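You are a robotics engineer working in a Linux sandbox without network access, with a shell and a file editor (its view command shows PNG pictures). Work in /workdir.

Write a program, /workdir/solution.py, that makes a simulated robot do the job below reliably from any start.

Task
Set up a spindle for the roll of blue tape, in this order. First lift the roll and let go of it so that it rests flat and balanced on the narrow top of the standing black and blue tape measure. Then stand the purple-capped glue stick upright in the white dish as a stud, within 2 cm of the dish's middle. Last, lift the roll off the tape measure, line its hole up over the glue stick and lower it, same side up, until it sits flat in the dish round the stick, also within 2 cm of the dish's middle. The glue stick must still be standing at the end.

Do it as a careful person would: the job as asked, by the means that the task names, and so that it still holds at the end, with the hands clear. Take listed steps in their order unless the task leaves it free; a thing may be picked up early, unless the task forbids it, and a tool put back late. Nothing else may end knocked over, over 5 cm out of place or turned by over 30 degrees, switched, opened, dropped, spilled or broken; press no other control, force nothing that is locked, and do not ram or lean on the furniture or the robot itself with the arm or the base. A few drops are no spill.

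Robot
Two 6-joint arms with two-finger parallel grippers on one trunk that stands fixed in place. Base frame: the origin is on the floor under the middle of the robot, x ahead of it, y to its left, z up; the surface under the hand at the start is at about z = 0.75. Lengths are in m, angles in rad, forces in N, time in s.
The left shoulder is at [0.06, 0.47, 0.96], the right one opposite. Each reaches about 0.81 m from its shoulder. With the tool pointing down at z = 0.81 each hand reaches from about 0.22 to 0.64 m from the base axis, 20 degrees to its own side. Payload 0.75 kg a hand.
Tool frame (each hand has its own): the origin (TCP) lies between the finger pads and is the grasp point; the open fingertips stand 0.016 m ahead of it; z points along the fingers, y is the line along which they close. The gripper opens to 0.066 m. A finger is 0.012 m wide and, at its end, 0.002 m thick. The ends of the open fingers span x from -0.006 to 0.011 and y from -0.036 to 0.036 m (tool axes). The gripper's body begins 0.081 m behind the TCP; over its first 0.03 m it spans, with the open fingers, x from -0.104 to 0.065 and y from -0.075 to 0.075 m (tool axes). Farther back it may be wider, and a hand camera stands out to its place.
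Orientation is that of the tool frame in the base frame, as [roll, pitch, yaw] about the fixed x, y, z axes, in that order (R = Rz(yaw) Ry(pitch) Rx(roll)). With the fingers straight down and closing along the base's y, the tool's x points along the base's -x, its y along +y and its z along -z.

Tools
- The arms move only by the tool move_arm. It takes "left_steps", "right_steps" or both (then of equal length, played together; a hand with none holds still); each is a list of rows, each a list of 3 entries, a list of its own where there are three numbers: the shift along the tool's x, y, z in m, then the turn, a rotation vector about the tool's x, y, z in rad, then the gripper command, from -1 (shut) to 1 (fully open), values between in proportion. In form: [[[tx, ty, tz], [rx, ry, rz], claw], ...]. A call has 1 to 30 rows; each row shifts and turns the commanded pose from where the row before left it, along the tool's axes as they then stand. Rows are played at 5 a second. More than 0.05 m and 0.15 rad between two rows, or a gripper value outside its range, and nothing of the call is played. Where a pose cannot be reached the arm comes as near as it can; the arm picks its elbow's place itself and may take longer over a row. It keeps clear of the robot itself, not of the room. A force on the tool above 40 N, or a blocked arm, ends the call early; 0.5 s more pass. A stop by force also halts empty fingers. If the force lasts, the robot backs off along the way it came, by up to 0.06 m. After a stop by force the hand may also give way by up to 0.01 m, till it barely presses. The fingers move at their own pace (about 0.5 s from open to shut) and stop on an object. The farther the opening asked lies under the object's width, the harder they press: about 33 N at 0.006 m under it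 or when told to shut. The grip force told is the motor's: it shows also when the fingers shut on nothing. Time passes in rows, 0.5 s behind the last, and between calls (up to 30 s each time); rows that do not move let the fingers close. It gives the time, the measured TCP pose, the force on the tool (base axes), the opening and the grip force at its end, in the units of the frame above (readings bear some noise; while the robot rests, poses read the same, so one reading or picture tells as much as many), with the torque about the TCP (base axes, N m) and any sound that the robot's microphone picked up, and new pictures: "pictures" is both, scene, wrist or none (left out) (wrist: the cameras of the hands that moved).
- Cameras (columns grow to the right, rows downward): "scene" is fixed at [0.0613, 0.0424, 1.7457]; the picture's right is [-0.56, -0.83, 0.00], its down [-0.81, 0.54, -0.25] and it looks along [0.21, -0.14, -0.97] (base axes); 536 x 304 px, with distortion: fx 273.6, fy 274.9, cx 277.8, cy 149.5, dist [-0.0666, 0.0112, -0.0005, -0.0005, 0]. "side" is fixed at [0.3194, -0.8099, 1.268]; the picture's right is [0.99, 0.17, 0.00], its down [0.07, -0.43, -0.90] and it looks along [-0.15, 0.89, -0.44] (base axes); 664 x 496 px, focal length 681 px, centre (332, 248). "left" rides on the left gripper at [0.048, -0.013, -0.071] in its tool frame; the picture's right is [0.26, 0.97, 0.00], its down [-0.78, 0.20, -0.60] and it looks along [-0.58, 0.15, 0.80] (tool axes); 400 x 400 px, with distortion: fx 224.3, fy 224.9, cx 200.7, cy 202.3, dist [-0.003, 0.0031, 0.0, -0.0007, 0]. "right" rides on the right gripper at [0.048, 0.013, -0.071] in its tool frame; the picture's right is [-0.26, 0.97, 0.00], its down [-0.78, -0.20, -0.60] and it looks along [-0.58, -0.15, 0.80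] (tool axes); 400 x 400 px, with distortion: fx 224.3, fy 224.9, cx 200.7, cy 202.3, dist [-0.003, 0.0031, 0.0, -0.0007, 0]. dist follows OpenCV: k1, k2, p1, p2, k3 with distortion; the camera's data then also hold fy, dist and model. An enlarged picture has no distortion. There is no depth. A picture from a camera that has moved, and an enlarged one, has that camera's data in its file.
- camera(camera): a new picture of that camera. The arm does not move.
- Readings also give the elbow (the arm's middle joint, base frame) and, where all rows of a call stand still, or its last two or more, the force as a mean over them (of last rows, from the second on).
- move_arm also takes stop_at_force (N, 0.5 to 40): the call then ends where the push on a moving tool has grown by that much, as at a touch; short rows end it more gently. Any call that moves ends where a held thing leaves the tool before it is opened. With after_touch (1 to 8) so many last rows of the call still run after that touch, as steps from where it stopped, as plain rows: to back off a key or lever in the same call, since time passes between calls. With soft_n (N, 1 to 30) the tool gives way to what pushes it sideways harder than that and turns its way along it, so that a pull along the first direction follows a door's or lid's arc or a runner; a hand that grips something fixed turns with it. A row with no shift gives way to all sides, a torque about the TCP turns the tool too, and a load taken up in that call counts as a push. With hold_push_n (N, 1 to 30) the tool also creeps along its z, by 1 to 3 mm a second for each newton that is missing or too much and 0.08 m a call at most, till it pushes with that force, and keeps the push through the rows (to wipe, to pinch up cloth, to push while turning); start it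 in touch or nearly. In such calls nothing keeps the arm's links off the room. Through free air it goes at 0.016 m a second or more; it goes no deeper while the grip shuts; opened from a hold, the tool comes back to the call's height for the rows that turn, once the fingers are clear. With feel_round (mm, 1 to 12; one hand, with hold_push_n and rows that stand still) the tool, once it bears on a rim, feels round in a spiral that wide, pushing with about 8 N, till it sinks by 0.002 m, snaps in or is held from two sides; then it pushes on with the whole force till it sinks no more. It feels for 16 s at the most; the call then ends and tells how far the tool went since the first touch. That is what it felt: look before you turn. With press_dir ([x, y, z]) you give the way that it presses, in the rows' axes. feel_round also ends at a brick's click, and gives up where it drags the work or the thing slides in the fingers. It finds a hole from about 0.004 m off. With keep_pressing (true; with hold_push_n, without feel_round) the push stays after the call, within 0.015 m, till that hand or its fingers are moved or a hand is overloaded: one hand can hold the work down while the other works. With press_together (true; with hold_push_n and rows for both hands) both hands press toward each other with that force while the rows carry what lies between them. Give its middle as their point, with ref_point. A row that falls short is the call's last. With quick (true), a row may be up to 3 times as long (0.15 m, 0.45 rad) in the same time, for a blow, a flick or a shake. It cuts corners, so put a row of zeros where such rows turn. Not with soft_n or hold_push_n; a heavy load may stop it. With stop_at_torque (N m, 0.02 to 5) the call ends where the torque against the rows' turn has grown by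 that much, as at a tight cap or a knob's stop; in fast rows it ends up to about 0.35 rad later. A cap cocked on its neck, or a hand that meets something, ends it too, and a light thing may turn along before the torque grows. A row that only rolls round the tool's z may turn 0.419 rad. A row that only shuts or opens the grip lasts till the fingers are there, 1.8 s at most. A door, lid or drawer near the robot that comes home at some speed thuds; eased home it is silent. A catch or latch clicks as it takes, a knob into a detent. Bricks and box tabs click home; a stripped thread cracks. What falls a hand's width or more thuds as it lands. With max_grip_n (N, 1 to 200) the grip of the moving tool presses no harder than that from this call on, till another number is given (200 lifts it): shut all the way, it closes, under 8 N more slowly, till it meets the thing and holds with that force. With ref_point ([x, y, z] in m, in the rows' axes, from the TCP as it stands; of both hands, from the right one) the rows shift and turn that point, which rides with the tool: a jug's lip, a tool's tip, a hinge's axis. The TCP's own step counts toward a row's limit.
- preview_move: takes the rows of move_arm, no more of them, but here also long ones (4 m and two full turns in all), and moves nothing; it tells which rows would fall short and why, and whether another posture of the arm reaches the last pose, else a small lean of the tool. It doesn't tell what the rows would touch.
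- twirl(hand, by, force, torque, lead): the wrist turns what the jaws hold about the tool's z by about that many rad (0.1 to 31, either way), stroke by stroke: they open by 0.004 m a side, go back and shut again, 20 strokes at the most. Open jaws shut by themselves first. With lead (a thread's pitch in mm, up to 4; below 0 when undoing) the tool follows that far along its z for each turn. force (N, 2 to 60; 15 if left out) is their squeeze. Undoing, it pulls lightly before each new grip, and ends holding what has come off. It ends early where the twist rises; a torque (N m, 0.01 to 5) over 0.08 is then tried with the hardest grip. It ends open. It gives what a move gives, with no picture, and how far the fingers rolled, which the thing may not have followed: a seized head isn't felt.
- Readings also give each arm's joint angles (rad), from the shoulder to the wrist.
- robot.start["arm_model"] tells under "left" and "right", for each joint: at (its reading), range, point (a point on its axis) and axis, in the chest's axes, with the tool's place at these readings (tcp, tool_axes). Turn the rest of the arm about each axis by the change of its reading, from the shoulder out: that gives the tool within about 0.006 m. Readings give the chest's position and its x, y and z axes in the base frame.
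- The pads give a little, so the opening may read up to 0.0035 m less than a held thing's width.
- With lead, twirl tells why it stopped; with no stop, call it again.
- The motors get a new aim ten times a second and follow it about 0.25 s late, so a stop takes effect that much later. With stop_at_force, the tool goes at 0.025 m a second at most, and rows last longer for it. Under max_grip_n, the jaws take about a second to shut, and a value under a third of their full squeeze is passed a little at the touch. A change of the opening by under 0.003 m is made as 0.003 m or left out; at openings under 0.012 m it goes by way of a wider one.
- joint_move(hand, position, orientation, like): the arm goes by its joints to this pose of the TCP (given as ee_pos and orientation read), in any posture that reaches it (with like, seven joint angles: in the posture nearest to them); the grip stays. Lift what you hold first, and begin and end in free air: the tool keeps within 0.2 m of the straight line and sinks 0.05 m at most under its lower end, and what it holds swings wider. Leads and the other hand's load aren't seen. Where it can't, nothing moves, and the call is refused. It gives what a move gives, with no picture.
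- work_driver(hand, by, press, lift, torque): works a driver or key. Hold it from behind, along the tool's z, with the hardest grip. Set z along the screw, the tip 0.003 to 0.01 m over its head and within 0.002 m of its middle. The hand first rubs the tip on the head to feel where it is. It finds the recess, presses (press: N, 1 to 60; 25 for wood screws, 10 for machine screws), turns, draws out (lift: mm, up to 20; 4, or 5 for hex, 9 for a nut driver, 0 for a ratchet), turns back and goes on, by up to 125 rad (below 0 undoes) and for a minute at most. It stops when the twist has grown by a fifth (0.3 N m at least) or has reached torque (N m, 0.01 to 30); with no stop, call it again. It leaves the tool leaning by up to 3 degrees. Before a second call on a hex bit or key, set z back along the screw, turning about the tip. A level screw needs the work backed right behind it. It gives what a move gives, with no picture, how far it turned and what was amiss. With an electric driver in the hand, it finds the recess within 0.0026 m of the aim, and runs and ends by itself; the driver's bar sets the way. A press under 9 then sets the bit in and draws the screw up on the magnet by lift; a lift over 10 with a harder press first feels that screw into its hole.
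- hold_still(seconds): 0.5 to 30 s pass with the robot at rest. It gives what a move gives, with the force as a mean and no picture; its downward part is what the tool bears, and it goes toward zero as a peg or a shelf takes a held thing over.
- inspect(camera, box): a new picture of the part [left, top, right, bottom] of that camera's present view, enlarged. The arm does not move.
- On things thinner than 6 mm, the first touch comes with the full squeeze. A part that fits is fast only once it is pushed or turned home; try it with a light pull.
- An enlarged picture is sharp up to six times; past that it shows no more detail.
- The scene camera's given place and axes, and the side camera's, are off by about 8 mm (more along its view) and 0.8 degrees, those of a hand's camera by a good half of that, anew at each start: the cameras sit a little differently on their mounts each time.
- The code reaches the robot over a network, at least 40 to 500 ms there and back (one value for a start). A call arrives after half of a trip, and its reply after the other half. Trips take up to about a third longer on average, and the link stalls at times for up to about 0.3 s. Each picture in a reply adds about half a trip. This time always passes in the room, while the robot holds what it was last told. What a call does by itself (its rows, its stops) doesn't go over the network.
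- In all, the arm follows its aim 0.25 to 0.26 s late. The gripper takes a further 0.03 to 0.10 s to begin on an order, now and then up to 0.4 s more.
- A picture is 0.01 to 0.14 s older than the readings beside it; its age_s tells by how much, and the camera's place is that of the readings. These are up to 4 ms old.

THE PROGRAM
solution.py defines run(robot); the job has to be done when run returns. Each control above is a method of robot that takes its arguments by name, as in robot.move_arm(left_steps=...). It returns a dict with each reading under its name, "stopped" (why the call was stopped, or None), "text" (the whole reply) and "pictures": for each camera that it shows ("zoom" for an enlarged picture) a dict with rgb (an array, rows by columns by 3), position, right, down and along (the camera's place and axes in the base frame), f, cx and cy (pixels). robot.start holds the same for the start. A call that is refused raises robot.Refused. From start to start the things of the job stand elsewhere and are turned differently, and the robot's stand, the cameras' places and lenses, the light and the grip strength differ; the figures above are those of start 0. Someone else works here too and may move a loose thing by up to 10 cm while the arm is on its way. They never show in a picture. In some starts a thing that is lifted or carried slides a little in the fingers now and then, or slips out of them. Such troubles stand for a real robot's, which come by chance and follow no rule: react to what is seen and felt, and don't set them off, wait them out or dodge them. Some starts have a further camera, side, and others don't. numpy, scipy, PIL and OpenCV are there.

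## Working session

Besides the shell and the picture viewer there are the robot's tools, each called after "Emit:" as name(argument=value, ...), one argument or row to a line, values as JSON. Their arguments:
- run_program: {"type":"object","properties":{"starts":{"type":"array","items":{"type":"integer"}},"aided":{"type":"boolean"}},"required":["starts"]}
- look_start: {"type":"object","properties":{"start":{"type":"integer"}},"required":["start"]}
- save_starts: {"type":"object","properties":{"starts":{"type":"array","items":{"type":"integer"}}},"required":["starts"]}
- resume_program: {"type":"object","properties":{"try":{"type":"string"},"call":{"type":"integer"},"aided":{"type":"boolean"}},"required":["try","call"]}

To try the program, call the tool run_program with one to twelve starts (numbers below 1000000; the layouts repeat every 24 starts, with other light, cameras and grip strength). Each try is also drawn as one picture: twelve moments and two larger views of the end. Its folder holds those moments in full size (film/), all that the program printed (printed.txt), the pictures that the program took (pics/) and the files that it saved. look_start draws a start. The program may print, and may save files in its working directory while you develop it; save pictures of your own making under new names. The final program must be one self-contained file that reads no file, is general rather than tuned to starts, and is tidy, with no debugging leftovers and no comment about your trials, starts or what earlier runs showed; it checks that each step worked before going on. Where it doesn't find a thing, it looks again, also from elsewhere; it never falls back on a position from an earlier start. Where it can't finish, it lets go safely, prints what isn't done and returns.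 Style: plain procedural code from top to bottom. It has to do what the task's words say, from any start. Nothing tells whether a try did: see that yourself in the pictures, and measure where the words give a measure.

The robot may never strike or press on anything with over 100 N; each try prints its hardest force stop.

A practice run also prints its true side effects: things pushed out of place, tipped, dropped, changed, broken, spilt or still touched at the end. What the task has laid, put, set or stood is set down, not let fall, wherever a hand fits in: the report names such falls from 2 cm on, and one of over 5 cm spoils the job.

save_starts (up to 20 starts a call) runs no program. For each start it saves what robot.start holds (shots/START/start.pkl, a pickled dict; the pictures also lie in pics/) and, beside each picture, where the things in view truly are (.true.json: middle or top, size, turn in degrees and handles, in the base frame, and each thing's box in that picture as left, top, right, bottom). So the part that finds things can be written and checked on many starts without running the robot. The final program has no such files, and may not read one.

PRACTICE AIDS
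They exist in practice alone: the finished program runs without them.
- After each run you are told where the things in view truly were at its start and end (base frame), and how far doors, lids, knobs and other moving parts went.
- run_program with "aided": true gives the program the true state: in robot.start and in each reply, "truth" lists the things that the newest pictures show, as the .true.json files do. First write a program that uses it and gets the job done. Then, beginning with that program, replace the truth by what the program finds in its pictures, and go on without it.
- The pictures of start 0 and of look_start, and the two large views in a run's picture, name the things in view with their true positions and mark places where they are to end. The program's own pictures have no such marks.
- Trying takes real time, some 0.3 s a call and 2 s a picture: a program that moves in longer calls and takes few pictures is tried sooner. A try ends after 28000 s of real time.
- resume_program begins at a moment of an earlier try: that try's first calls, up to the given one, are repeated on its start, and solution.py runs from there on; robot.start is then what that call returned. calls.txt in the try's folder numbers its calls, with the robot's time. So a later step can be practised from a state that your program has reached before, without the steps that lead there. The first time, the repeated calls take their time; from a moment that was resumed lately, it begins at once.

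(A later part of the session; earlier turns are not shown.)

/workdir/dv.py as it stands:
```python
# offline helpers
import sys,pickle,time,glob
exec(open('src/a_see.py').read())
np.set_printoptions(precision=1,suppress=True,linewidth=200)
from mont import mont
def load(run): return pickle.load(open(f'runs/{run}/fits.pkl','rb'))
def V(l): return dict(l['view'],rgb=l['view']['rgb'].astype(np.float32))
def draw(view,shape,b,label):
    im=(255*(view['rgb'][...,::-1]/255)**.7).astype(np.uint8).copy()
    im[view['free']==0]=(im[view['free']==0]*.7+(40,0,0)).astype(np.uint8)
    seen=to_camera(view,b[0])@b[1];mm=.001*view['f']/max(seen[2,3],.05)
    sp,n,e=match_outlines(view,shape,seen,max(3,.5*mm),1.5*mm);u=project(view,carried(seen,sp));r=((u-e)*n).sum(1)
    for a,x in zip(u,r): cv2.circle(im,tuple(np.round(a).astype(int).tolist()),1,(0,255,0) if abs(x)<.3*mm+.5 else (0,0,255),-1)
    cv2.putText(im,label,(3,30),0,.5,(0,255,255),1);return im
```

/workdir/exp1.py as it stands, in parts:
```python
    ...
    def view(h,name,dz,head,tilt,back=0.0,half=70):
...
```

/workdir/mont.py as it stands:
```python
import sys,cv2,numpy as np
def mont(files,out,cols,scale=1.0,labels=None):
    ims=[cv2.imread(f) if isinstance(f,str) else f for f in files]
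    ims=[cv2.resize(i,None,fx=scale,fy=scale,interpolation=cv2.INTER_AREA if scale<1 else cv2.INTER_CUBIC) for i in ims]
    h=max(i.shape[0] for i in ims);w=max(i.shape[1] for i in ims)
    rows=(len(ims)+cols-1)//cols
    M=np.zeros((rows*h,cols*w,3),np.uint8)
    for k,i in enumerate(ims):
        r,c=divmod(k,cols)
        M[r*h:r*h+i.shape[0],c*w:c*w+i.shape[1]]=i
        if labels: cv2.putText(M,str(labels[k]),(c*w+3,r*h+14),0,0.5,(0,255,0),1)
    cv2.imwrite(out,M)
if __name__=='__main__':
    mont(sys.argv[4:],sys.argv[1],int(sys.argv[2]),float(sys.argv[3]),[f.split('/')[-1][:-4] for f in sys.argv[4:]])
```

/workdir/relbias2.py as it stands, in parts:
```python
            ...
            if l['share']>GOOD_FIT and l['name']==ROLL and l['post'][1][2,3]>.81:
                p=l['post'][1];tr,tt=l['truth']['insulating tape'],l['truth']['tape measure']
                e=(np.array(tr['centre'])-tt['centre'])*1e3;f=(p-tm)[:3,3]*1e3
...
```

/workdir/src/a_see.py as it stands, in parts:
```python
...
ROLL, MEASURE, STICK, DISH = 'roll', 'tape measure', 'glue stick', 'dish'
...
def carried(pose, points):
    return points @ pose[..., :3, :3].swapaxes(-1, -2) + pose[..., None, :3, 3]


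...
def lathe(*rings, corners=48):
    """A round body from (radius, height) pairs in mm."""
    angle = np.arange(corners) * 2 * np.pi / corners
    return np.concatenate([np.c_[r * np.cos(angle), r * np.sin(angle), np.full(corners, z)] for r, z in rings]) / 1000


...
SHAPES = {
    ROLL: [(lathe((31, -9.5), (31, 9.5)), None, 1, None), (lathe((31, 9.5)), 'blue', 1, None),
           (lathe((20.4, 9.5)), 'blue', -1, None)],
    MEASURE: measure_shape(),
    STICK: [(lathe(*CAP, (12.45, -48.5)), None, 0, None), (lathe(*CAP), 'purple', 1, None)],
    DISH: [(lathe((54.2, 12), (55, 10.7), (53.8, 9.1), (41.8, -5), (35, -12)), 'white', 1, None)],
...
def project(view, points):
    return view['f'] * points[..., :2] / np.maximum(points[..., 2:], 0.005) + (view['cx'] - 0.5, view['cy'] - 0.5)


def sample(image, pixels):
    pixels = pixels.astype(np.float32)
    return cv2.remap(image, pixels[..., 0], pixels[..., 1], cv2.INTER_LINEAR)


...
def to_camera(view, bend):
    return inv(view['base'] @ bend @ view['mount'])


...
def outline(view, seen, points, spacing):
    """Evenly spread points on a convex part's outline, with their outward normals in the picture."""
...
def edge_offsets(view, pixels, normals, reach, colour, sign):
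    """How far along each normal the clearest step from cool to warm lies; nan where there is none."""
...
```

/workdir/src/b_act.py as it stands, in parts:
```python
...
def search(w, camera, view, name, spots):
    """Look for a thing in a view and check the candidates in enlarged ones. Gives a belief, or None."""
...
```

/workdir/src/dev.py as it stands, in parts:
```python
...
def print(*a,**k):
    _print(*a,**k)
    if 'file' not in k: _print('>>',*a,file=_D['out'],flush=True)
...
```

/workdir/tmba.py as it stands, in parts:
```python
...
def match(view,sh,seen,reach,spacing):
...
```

View /workdir/v/a.png

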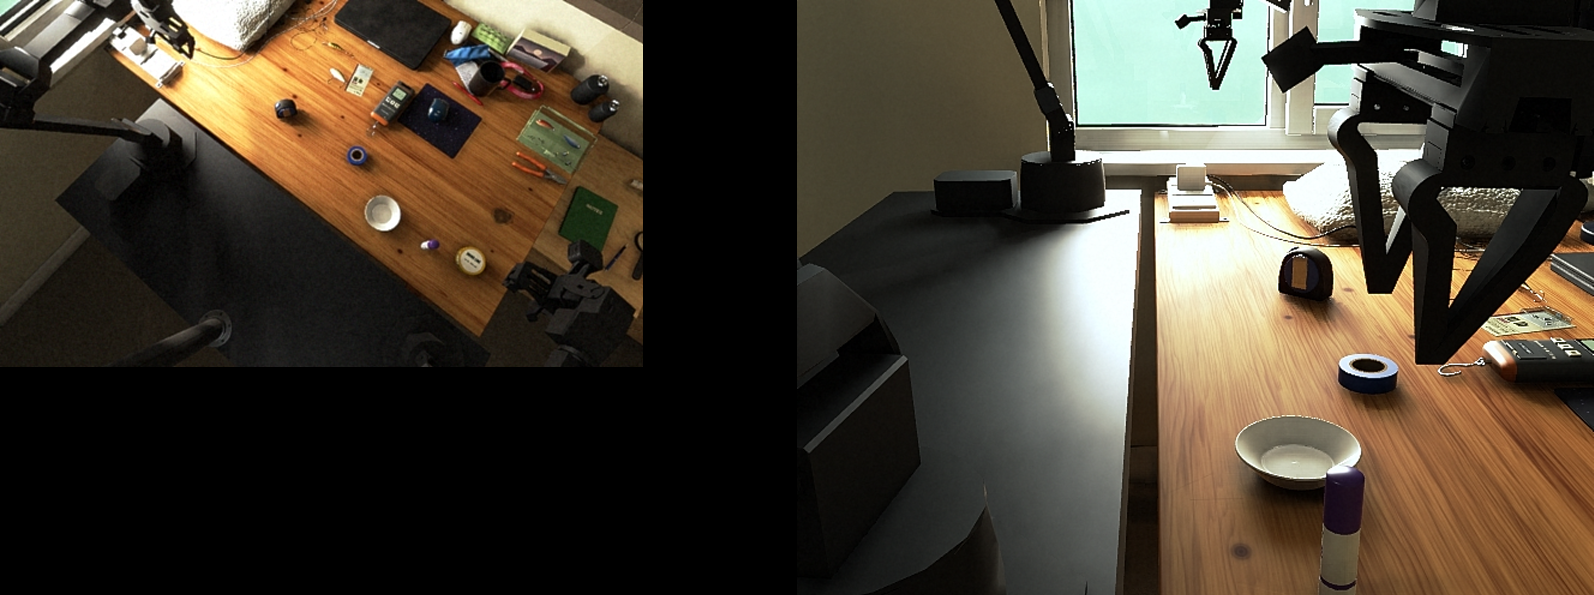

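```bash
cd /workdir && python3 - <<'E'
import glob,re
n=0
for f in sorted(glob.glob('runs/0*/dev.txt')):
    L=open(f).read().split('\n');n+=1
    for i,l in enumerate(L):
        if 'left the tool' in l:
            prev=[x for x in L[:i] if x.startswith('>>') and ' by ' in x][-1:]
            g=[x for x in L[:i] if 'check_grasp' in x][-1:]
            name='glue stick' if g and 'glue' in g[0] else 'roll'
            nxt=[x for x in L[i:] if 'fit' in x and f' {name} q' in x][:1]
            mv=[x for x in L[:i] if re.match(r'c\d+ t',x)][-1]
            print(f.split('/')[1],name,prev[0][-8:] if prev else '',mv.split()[2],re.search(r'ee_pos: (\[.*?\])',l)[1],re.search(r'pose (\[.*?\]) tilt (\S+)',g[0]).groups() if g else '',nxt[0][nxt[0].find('T['):] if nxt else '')
print(n)
E
cat slides.py | head -20; python3 slides.py 'runs/02[2347]*'
```

```text
009_start4 roll  lean 25 rise [0.2976, 0.5002, 1.0281] ('[ 1.9 -0.1 13.6]', '154.1') 
013_start2 roll 1 lean 0 travel [0.4002, 0.24, 0.913] ('[-0.1  0.1 19.8]', '177.8') T[858] [391. 214. 759.] tilt 180 yaw 25.0
014_start12 roll 7 lean 5 travel [0.4305, 0.0486, 0.906] ('[ 2.   0.2 19. ]', '175.8') T[140] [398.  27. 759.] tilt 180 yaw 169.0
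023_start48 roll 0 lean 0 rise [0.2962, 0.5031, 1.0301] ('[ 1.3 -0.2  9.5]', '179.6') T[398] [266. -14. 759.] tilt 0 yaw -51.0
023_start49 roll  lean 25 rise [0.3444, 0.411, 0.9913] ('[ 4.7  0.3 18.1]', '155.3') T[200] [351. 393. 759.] tilt 0 yaw -115.0
023_start49 roll 0 lean 0 rise [0.359, 0.3929, 0.8107] ('[1.6 0.1 9.5]', '178.8') T[254] [354. 399. 759.] tilt 0 yaw -114.0
024_start68 roll 0 lean 0 travel [0.4668, 0.1075, 0.902] ('[ 8.3 -0.2 20.1]', '172.7') T[108] [447. 124. 759.] tilt 0 yaw 162.0
76
exec(open('dv.py').read())
for f in sorted(glob.glob(sys.argv[1]+'/fits.pkl')):
    L=pickle.load(open(f,'rb'));s=[];last=None
    for l in L:
        if l['who']=='check_grasp' and l['share']>.55:
            d=(l['post'][1]-l['prior'][1])[:3,3]*1e3;a=np.degrees(np.arccos(np.clip(l['post'][1][:3,2]@l['prior'][1][:3,2],-1,1)))
            if last is not None and np.allclose(last,l['prior'][1]) and (norm(d)>1.2 or a>2): s.append(f"c{l['call']} {l['name'][:4]} {d} {a:.0f}deg z={l['post'][1][2,3]*1e3:.0f}")
            last=l['post'][1]
    t=open(f.replace('fits.pkl','dev.txt')).read()
    print(f.split('/')[1],'SLIP'*t.count('left the tool'),'; '.join(s))
022_start14  
022_start16  
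022_start17  
022_start18  
022_start19  
022_start20  c166 glue [ 2.4 -0.   3. ] 2deg z=14; c169 glue [ 0.4 -0.   1.5] 1deg z=15; c268 roll [-0.7 -0.   2.7] 1deg z=13
022_start21  c64 roll [3.2 0.1 3.9] 0deg z=13; c353 glue [-0.3 -0.1  2. ] 1deg z=11; c452 glue [-0.7  0.   5.2] 3deg z=13; c454 glue [-0.1  0.   2.8] 0deg z=16; c759 glue [-0.4 -0.1  3.8] 2deg z=13; c771 glue [-0.  -0.   1.2] 0deg z=14; c790 glue [-0.2  0.   2.9] 1deg z=17
022_start23  
023_start21  c65 roll [ 3.3 -0.3  6.5] 1deg z=16; c355 roll [-1.3 -0.1  0.2] 0deg z=10
023_start48 SLIP c104 roll [ 0.3 -0.   5.3] 1deg z=15; c211 glue [ 0.5 -0.1  0.6] 3deg z=10
023_start49 SLIPSLIP c162 roll [3.1 0.2 4. ] 1deg z=14; c176 roll [1.2 0.  3.5] 2deg z=18; c491 roll [0.3 0.1 7.8] 2deg z=17
023_start50  
023_start51  
023_start52  
023_start53  c208 glue [0.5 0.1 0.7] 3deg z=11
023_start54  c150 glue [2.3 0.2 3.3] 1deg z=13; c164 glue [1.3 0.1 2.1] 1deg z=15
023_start55  
023_start56  c63 roll [ 0.7 -0.1  7.5] 0deg z=17
023_start59  
023_start60  
024_start49  c260 glue [-0.2  0.   1.3] 1deg z=9; c448 roll [-0.1  0.   6.8] 1deg z=17; c460 roll [-0.  -0.   2.6] 0deg z=19
024_start57  
024_start58  
024_start59  
024_start61  c254 glue [-0.1  0.   1.4] 2deg z=11; c446 roll [ 0.6 -0.   5.5] 1deg z=15
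024_start62  c354 roll [-0.1  0.1 12.9] 3deg z=23
024_start63  
024_start64  c260 roll [ 4.3 -0.1  9.1] 1deg z=19
024_start65  
024_start66  
024_start67  
024_start68 SLIP c70 roll [-0.7 -0.   4. ] 2deg z=13; c91 roll [0.2 0.  5.2] 1deg z=18; c174 roll [ 1.4 -0.3  0.8] 1deg z=10
027_start49  c198 roll [3.1 0.1 3.8] 1deg z=15; c306 glue [-0.2  0.2  2.4] 1deg z=11; c401 roll [ 0.6 -0.   6.6] 2deg z=16
027_start59  
027_start61  c58 roll [1.2 0.1 2.3] 2deg z=13; c61 roll [ 3.  -0.   4.1] 4deg z=17; c349 roll [-0.1 -0.   3.9] 0deg z=13
027_start68  c78 roll [-0.2  0.   4.7] 2deg z=15; c89 roll [0.1 0.  2.7] 1deg z=18; c183 glue [0.8 0.  0.9] 1deg z=11; c273 roll [ 0.7 -0.   6.7] 1deg z=17
027_start69  
027_start70  c58 roll [-1.1  0.1  0.6] 0deg z=11
027_start71  c86 roll [-0.1 -0.   3.6] 2deg z=14; c261 roll [ 1.4 -0.1  4.4] 0deg z=15
027_start72  c162 glue [-0.2 -0.1  1.7] 0deg z=11; c248 roll [ 0.8 -0.   5.2] 0deg z=16
027_start73  
027_start74  c198 glue [0.3 0.2 0.5] 2deg z=9
```

```bash
cd /workdir && cat > flap.py <<'E'
exec(open('dv.py').read())
def profile(view,belief):
    seen=to_camera(view,belief[0])@belief[1];mm=.001*view['f']/seen[2,3]
    spots,normals=outline(view,seen,lathe((31,-9.5),(31,9.5),corners=360),0.5*mm)
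    px=project(view,carried(seen,spots))
    off=edge_offsets(view,px,normals,max(3,2*mm),'blue',1)
    off[sample(view['free'],px[None])[0]==0]=np.nan
    scale=.001*view['f']/carried(seen,spots)[:,2]
    return np.degrees(np.arctan2(spots[:,1],spots[:,0])),off/scale
if __name__=='__main__':
    ims=[]
    for run in ('024_start61','024_start49','027_start74','027_start70'):
        L=load(run)
        c=[l for l in L if l['name']==ROLL and l['who'] in('follow',) and l['share']>.8 and l['post'][1][2,3]<.77]
        for l in c[:1]+c[2:3]:
            v=V(l);a,r=profile(v,l['post']);t=l['truth']['insulating tape']
            im=draw(v,SHAPES[ROLL],l['post'],f"{run} {l['k']} tilt {t['tilt']} yaw {t['yaw']}")
            g=np.zeros((120,400,3),np.uint8)
            for x,y in zip(a,r):
                if y==y: cv2.circle(g,(int(20+(x-t['yaw']+180)%360),int(60-30*y)),1,(0,255,0),-1)
            ims.append(np.r_[(255*(v['rgb'][...,::-1]/255)**.7).astype(np.uint8),g]);cv2.putText(ims[-1],f"{run} {l['k']} tilt {t['tilt']} yaw {t['yaw']}",(3,14),0,.5,(0,255,255),1)
    mont(ims,'v/a.png',4,.95)
E
python3 flap.py
```

```text
(no output)
```

```bash
cd /workdir && ls && wc -l src/*.py && cat mk.sh && cat src/a_see.py
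```

```text
an2.py
an3.py
an4.py
an5.py
calref.py
dv.py
e1.py
ed.py
exp1.py
exp2.py
exp3.py
exp4.py
explib.py
flap.py
kin.py
lg.sh
lgw.sh
mk.sh
mont.py
pics
reach.py
refit.py
relbias.py
relbias2.py
runs
seatstat.py
sf_dish.py
sf_fing.py
sf_roll.py
sf_stick.py
sf_tm.py
shapefit.py
shots
show.py
slides.py
solution.py
src
start0
sumup.py
t1.py
t2.py
t3.py
t4.py
t5.py
t6.py
t7.py
t8.py
tab.py
tmba.py
tmbias.py
tmviews.pkl
tmviews.py
up.py
v
vis0.py
  317 src/a_see.py
  599 src/b_act.py
   70 src/dev.py
   20 src/probe.py
   12 src/probe2.py
 1018 total
#!/bin/bash
cd /workdir; if [ "$1" = final ]; then cat src/a_see.py src/b_act.py > solution.py; else cat src/a_see.py src/b_act.py src/dev.py > solution.py; fi
python3 -m pyflakes solution.py 2>/dev/null; python3 -c "import ast;ast.parse(open('solution.py').read())"
"""Set up a spindle: the roll onto the tape measure, the glue stick into the dish, the roll over the stick.

Things are found by colour and measured by fitting their known outlines to the pictures. The hand cameras
also measure the bend (how far the true hand lies from its readings) and how a thing sits in the fingers.
Poses are 4 x 4 matrices. A belief is (bend, pose of a thing, covariance of the two).
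"""
import cv2
import numpy as np
from scipy.ndimage import gaussian_filter1d
from scipy.spatial.distance import cdist
from scipy.spatial.transform import Rotation

ROLL, MEASURE, STICK, DISH = 'roll', 'tape measure', 'glue stick', 'dish'
TABLE = 0.75
DISH_FLOOR = TABLE + 0.0075
MEASURE_TOP = TABLE + 0.0665
STEPS = ((ROLL, MEASURE), (STICK, DISH), (ROLL, STICK))
HALF_HEIGHT = {ROLL: 0.0095, MEASURE: 0.0347, STICK: 0.0485, DISH: 0.0107}
WIDTH = {ROLL: 0.061, STICK: 0.024}
SHOULDER = {'left': np.array([0.06, 0.47, 0.96]), 'right': np.array([0.06, -0.47, 0.96])}
STICK_ROOM = 0.071  # how far behind the grasp point the stick may reach before it meets the gripper
WRIST = 0.2  # from the wrist's middle to the grasp point
PLATFORM_EDGE = (0.18, 0.832)  # x and z of the edge of the robot's own platform, which the arm keeps clear of
GOOD_FIT = 0.55
UP = np.array([0.0, 0.0, 1.0])
EYE = np.eye(4)
inv, norm = np.linalg.inv, np.linalg.norm


# ---------------------------------------------------------------- geometry

def frame(position=(0, 0, 0), turn=(0, 0, 0)):
    pose = np.zeros(np.shape(turn)[:-1] + (4, 4)) + EYE
    pose[..., :3, :3] = Rotation.from_rotvec(turn).as_matrix()
    pose[..., :3, 3] = position
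    return pose


def nudged(pose, change):
    """The pose shifted by change[:3] and turned by change[3:] about its own origin."""
    result = frame(turn=change[..., 3:]) @ pose
    result[..., :3, 3] = pose[:3, 3] + change[..., :3]
    return result


def raised(pose, height):
    return frame(height * UP) @ pose


def moved_to(pose, place):
    """The pose, slid along the table to the place."""
    return frame((place - pose)[:3, 3] * (1, 1, 0)) @ pose


def carried(pose, points):
    return points @ pose[..., :3, :3].swapaxes(-1, -2) + pose[..., None, :3, 3]


def tilt(pose):
    return np.degrees(np.arccos(np.clip(pose[2, 2], -1, 1)))


def apart(a, b):
    return norm(a[:2, 3] - b[:2, 3])


def grid(*axes):
    return np.stack(np.meshgrid(*axes, indexing='ij'), -1).reshape(-1, len(axes))


def spread(bend=(0, 0), shift=(0, 0, 0), turn=(0, 0, 0)):
    """A belief's covariance from the bend's shift and turn and the thing's shifts and turns (mm and degrees)."""
    deviation = np.r_[np.repeat(bend, 3), shift, turn] * np.tile(np.repeat([0.001, np.pi / 180], 3), 2)
    return np.diag(deviation ** 2 + 1e-12)


# ---------------------------------------------------------------- shapes
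# A shape lists convex parts from back to front: (corner points, colour, sign, side). The sign is 1 where the
# colour lies inside the part's outline, -1 where it lies outside, and 0 for a part that only hides others.
# A part with a side shows only from that direction; a part with no colour is left out of the search.

def lathe(*rings, corners=48):
    """A round body from (radius, height) pairs in mm."""
    angle = np.arange(corners) * 2 * np.pi / corners
    return np.concatenate([np.c_[r * np.cos(angle), r * np.sin(angle), np.full(corners, z)] for r, z in rings]) / 1000


def measure_shape():
    """The tape measure: an arched case, a blue disc on each side, a belt clip and a blue slider on its +x shoulder."""
    angle = np.arange(0, 201, 10)
    radius = np.interp(angle, range(0, 201, 20), [36, 34.7, 35.8, 34.4, 32.7, 31.4, 31.6, 32.8, 33, 32.7, 36.4])
    arch = np.c_[radius * np.cos(np.radians(angle)) - 1.7, radius * np.sin(np.radians(angle))]
    profile = np.r_[arch, [(-35.8, -28.9), (-33.2, -33), (32.6, -33), (35.9, -25.2)]]
    layers = ((0.962, -15.6), (1, -13.4), (1, 13.4), (0.962, 15.6))
    shape = [(np.concatenate([np.insert(size * profile, 1, y, axis=1) for size, y in layers]) / 1000, 'dark', 1, None)]
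    for side in (-1, 1):
        disc = carried(frame((-0.0018, 0, 0.0008), (-side * np.pi / 2, 0, 0)), lathe((26.4, 15.6), (25.9, 18.7)))
        shape.append((disc, None, 1, np.array([0, side, 0])))
    shape.append((grid((-11.3, 10.5), (18, 20), (-19.5, 26.5)) / 1000, None, 0, None))
    oval = 1000 * lathe((1, 0), corners=24)
    oval = np.sign(oval) * abs(oval) ** 0.7
    slider = np.r_[oval * (9.4, 7.2, 0), oval * (8.5, 8, 0) + 2.5 * UP] / 1000
    shoulder = frame((0.0212, 0, 0.0261), (0, 0.63, 0))
    return shape + [(carried(shoulder, slider), 'blue', 1, shoulder[:3, 2])]


def finger(side, gap, *depths):
    """Cross-sections of a finger at these depths behind its tip, in the tool frame."""
    tip = np.array([(6, 0, 16), (-4, 0, 16), (6, 1.6, 16), (-4, 1.6, 16)]) / 1000
    taper = np.array([(8.8, 2.9, -30), (-10.4, 2.9, -30), (5.7, 13.9, -30), (-10.4, 13.9, -30)]) / 30
    return (np.concatenate([tip + taper * depth for depth in depths]) + (0, gap / 2, 0)) * (1, side, 1)


CAP = ((8.9, 48.5), (11.4, 47), (12.4, 45.2), (12.5, 42), (12.4, 10.2))
SHAPES = {
    ROLL: [(lathe((31, -9.5), (31, 9.5)), None, 1, None), (lathe((31, 9.5)), 'blue', 1, None),
           (lathe((20.4, 9.5)), 'blue', -1, None)],
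    MEASURE: measure_shape(),
    STICK: [(lathe(*CAP, (12.45, -48.5)), None, 0, None), (lathe(*CAP), 'purple', 1, None)],
    DISH: [(lathe((54.2, 12), (55, 10.7), (53.8, 9.1), (41.8, -5), (35, -12)), 'white', 1, None)],
}
FALLEN_STICK = [(SHAPES[STICK][0][0], 'white', 1, None), SHAPES[STICK][1]]


def fallen(pose):
    return tilt(pose) > 45


def shape_of(name, pose):
    return FALLEN_STICK if name == STICK and fallen(pose) else SHAPES[name]


def body(name, pose):
    return carried(pose, SHAPES[name][0][0])


# ---------------------------------------------------------------- pictures
# A view is a picture with its camera at base @ bend @ mount, and a mask of the pixels that nothing known hides.

def project(view, points):
    return view['f'] * points[..., :2] / np.maximum(points[..., 2:], 0.005) + (view['cx'] - 0.5, view['cy'] - 0.5)


def sample(image, pixels):
    pixels = pixels.astype(np.float32)
    return cv2.remap(image, pixels[..., 0], pixels[..., 1], cv2.INTER_LINEAR)


def warmth(rgb, colour=None):
    """High on the wooden table, lower on white, black and blue; for purple, low on purple alone."""
    return np.log(rgb + 8) @ ((-1, 2, -1) if colour == 'purple' else (1, 0, -1))


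def colour_map(rgb, colour):
    """How well each pixel has the named colour, from 0 to 1."""
    def ramp(value, none, full):
        return np.clip((value - none) / (full - none), 0, 1)

    red, green, blue = np.log(rgb + 8).transpose(2, 0, 1)
    if colour == 'blue':
        return ramp(blue - red, 0, 0.5) * ramp(green - red, -0.15, 0.1)
    if colour == 'purple':
        return ramp(np.minimum(red, blue) - green, 0.05, 0.3)
    shade = ramp(rgb.mean(2), 35, 90) if colour == 'white' else ramp(rgb.mean(2), 220, 120)
    return ramp(red - blue, 0.8, 0.35) * shade


def camera_pose(picture):
    axes = np.column_stack([picture['right'], picture['down'], picture['along']])
    return frame(picture['position'], Rotation.from_matrix(axes).as_rotvec())


def to_camera(view, bend):
    return inv(view['base'] @ bend @ view['mount'])


def silhouette(view, points):
    hull = cv2.convexHull(np.round(project(view, points)).astype(np.int32))
    return cv2.fillConvexPoly(np.zeros_like(view['free']), hull, 1)


def without(free, mask, margin):
    return free & (1 - cv2.dilate(mask, np.ones((2 * margin + 1,) * 2, np.uint8)))


def cover(view, name, seen):
    """Mark what a thing hides; `seen` is its pose before the camera."""
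    mask = silhouette(view, body(name, seen))
    if name == ROLL:
        rims = [silhouette(view, carried(seen, lathe((17, z)))) for z in (-9.5, 9.5)]
        mask &= 1 - (rims[0] & rims[1])
    view['free'] = without(view['free'], mask, 4)


# ---------------------------------------------------------------- finding and measuring

def faces(seen, points, side):
    """Whether a part that shows from one side only has that side toward the camera."""
    ray = inv(seen)[..., :3, 3] - points.mean(0)
    return side is None or ray @ side > 0.15 * norm(ray, axis=-1)


def likeness(view, shape, seen):
    """For many poses before the camera: how well the parts' colours end at their outlines."""
    angle = np.arange(12) * np.pi / 6
    ways = np.c_[np.cos(angle), np.sin(angle)]
    margin = (0.003 * view['f'] / np.maximum(seen[:, 2, 3], 0.05) + 0.7)[:, None, None] * ways
    total = np.ones(len(seen))
    for points, colour, sign, side in shape:
        if colour:
            image = colour_map(view['rgb'], colour)
            pixels = project(view, carried(seen, points[::1 + len(points) // 40]))
            rim = np.take_along_axis(pixels, (pixels @ ways.T).argmax(1)[..., None], 1)
            contrast = sign * (sample(image, rim - margin) - sample(image, rim + margin))
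            shown = (sample(view['free'], rim).T * faces(seen, points, side)).T
            total *= np.maximum(np.where(shown, contrast, 0.3 * (side is not None)).mean(1), 0)
    return total


def candidates(view, bend, shape, rests, spots):
    """The three likeliest poses of a shape that lies in one of the given ways at one of the given spots."""
    points, colour = shape[-1][:2]
    world = to_camera(view, bend)
    size = norm(points.std(0)) * view['f'] / max(world[2] @ (*spots.mean(0), TABLE, 1), 0.1)
    hint = cv2.GaussianBlur(colour_map(view['rgb'], colour) * view['free'], (0, 0), 0.7 * size)
    poses, scores = [], []
    for rest in rests:
        trial = np.repeat(rest[None], len(spots), 0)
        trial[:, :2, 3] = spots
        trial = trial[sample(hint, project(view, carried(world @ trial, points.mean(0)[None])))[:, 0] > 0.08]
        if len(trial):
            poses.extend(trial)
            scores.extend(likeness(view, shape, world @ trial))
    best = []
    for i in np.argsort(scores)[::-1]:
        if len(best) == 3 or scores[i] < 0.03:
            break
        if all(apart(poses[i], pose) > 0.015 for pose in best):
            best.append(poses[i])
    return best


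def outline(view, seen, points, spacing):
    """Evenly spread points on a convex part's outline, with their outward normals in the picture."""
    pixels = project(view, carried(seen, points))
    hull = cv2.convexHull(pixels.astype(np.float32), returnPoints=False)[:, 0]
    hull = np.r_[hull, hull[0]]
    sides = np.diff(pixels[hull], axis=0)
    length = norm(sides, axis=1) + 1e-9
    way = np.r_[0, np.cumsum(length)]
    spots = np.linspace(0, way[-1], int(np.clip(way[-1] / spacing, 12, 300)), endpoint=False)
    i = np.searchsorted(way, spots, 'right') - 1
    share = ((spots - way[i]) / length[i])[:, None]
    return points[hull[i]] * (1 - share) + points[hull[i + 1]] * share, sides[i, ::-1] * (1, -1) / length[i, None]


def edge_offsets(view, pixels, normals, reach, colour, sign):
    """How far along each normal the clearest step from cool to warm lies; nan where there is none."""
    steps = np.arange(-reach - 4, reach + 4.01, 0.5)
    lines = pixels[:, None] + normals[:, None] * steps[:, None]
    colours = sample(view['rgb'], lines)
    slope = 2 * norm(gaussian_filter1d(colours, 2, axis=1, order=1), axis=2)
    warming = 2 * sign * gaussian_filter1d(warmth(colours, colour), 2.5, axis=1, order=1)
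    score = (np.sqrt(slope) * warming * sample(view['free'], lines) / (1 + (steps / reach) ** 2))[:, 8:-8]
    rows = np.arange(len(pixels))
    near = score.argmax(1)[:, None] + np.arange(3, 14)
    best = near[rows, slope[rows[:, None], near].argmax(1)]
    before, peak, after = (slope[rows, best + i] for i in (-1, 0, 1))
    offset = steps[best] + 0.25 * (before - after) / np.minimum(before - 2 * peak + after, -1e-6)
    return np.where((score.max(1) > 0.02) & (peak >= np.maximum(before, after)), offset, np.nan)


def match_outlines(view, shape, seen, reach, spacing):
    """The visible outline points of a shape, their normals, and the pixels of the edges found for them."""
    free, matches = view['free'], [np.zeros((0, 7))]
    core = silhouette(view, carried(seen, shape[0][0]))
    for points, colour, sign, side in reversed(shape):
        if sign:
            shown = free if faces(seen, points, side) else without(free, core, 1)
            spots, normals = outline(view, seen, points, spacing)
            pixels = project(view, carried(seen, spots))
            edges = pixels + normals * edge_offsets(view, pixels, normals, reach, colour, sign)[:, None]
            matches.append(np.c_[spots, normals, edges][sample(shown, pixels[None])[0] > 0])
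        free = without(free, silhouette(view, carried(seen, points)), 2)
    return np.split(np.concatenate(matches), [3, 5], axis=1)


def fit(view, shape, belief, least=35, anywhere=False):
    """Update a belief from a picture; with `anywhere`, its place on the table is a mere first guess. Also gives
    the share of the visible outline points that lie on edges, counted out of no fewer than `least`."""
    bend, pose, covariance = belief
    prior = inv(covariance + spread(shift=(100 * anywhere, 100 * anywhere, 0)))

    def seen(change):
        return to_camera(view, nudged(bend, change[..., :6])) @ nudged(pose, change[..., 6:])

    def refine(change, reach):
        mm = 0.001 * view['f'] / max(seen(change)[2, 3], 0.05)
        for width in np.maximum(reach * mm * np.array([1, 0.8, 0.5, 0.3, 0.2, 0.1]), 3):
            spots, normals, edges = match_outlines(view, shape, seen(change), width, 1.5 * mm)
            visible, found = len(spots), ~np.isnan(edges[:, 0])
            if found.sum() < 12:
                return belief, 0.0
            for _ in range(3):
                trials = seen(change + 1e-6 * np.eye(13, 12, -1))
                misses = ((project(view, carried(trials, spots)) - edges) * normals).sum(2)[:, found]
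                miss, slopes = misses[0], (misses[1:] - misses[0]) / 1e-6
                weight = 1 / (1 + (4 * miss / width) ** 2) / (mm + 1) ** 2
                information = slopes * weight @ slopes.T + prior
                change = change - np.linalg.solve(information, slopes @ (weight * miss) + prior @ change)
        share = (abs(miss) < 0.3 * mm + 0.5).sum() / max(visible, least)
        return (nudged(bend, change[:6]), nudged(pose, change[6:]), inv(information)), share

    guesses = np.random.default_rng(0).normal(size=(4000, 12)) @ np.linalg.cholesky(covariance).T
    likeliest = guesses[likeness(view, shape, seen(guesses)).argmax()]
    results = [refine(np.zeros(12), 1.5), refine(np.zeros(12), 6), refine(likeliest, 3)]
    return max(results, key=lambda result: result[1])
```

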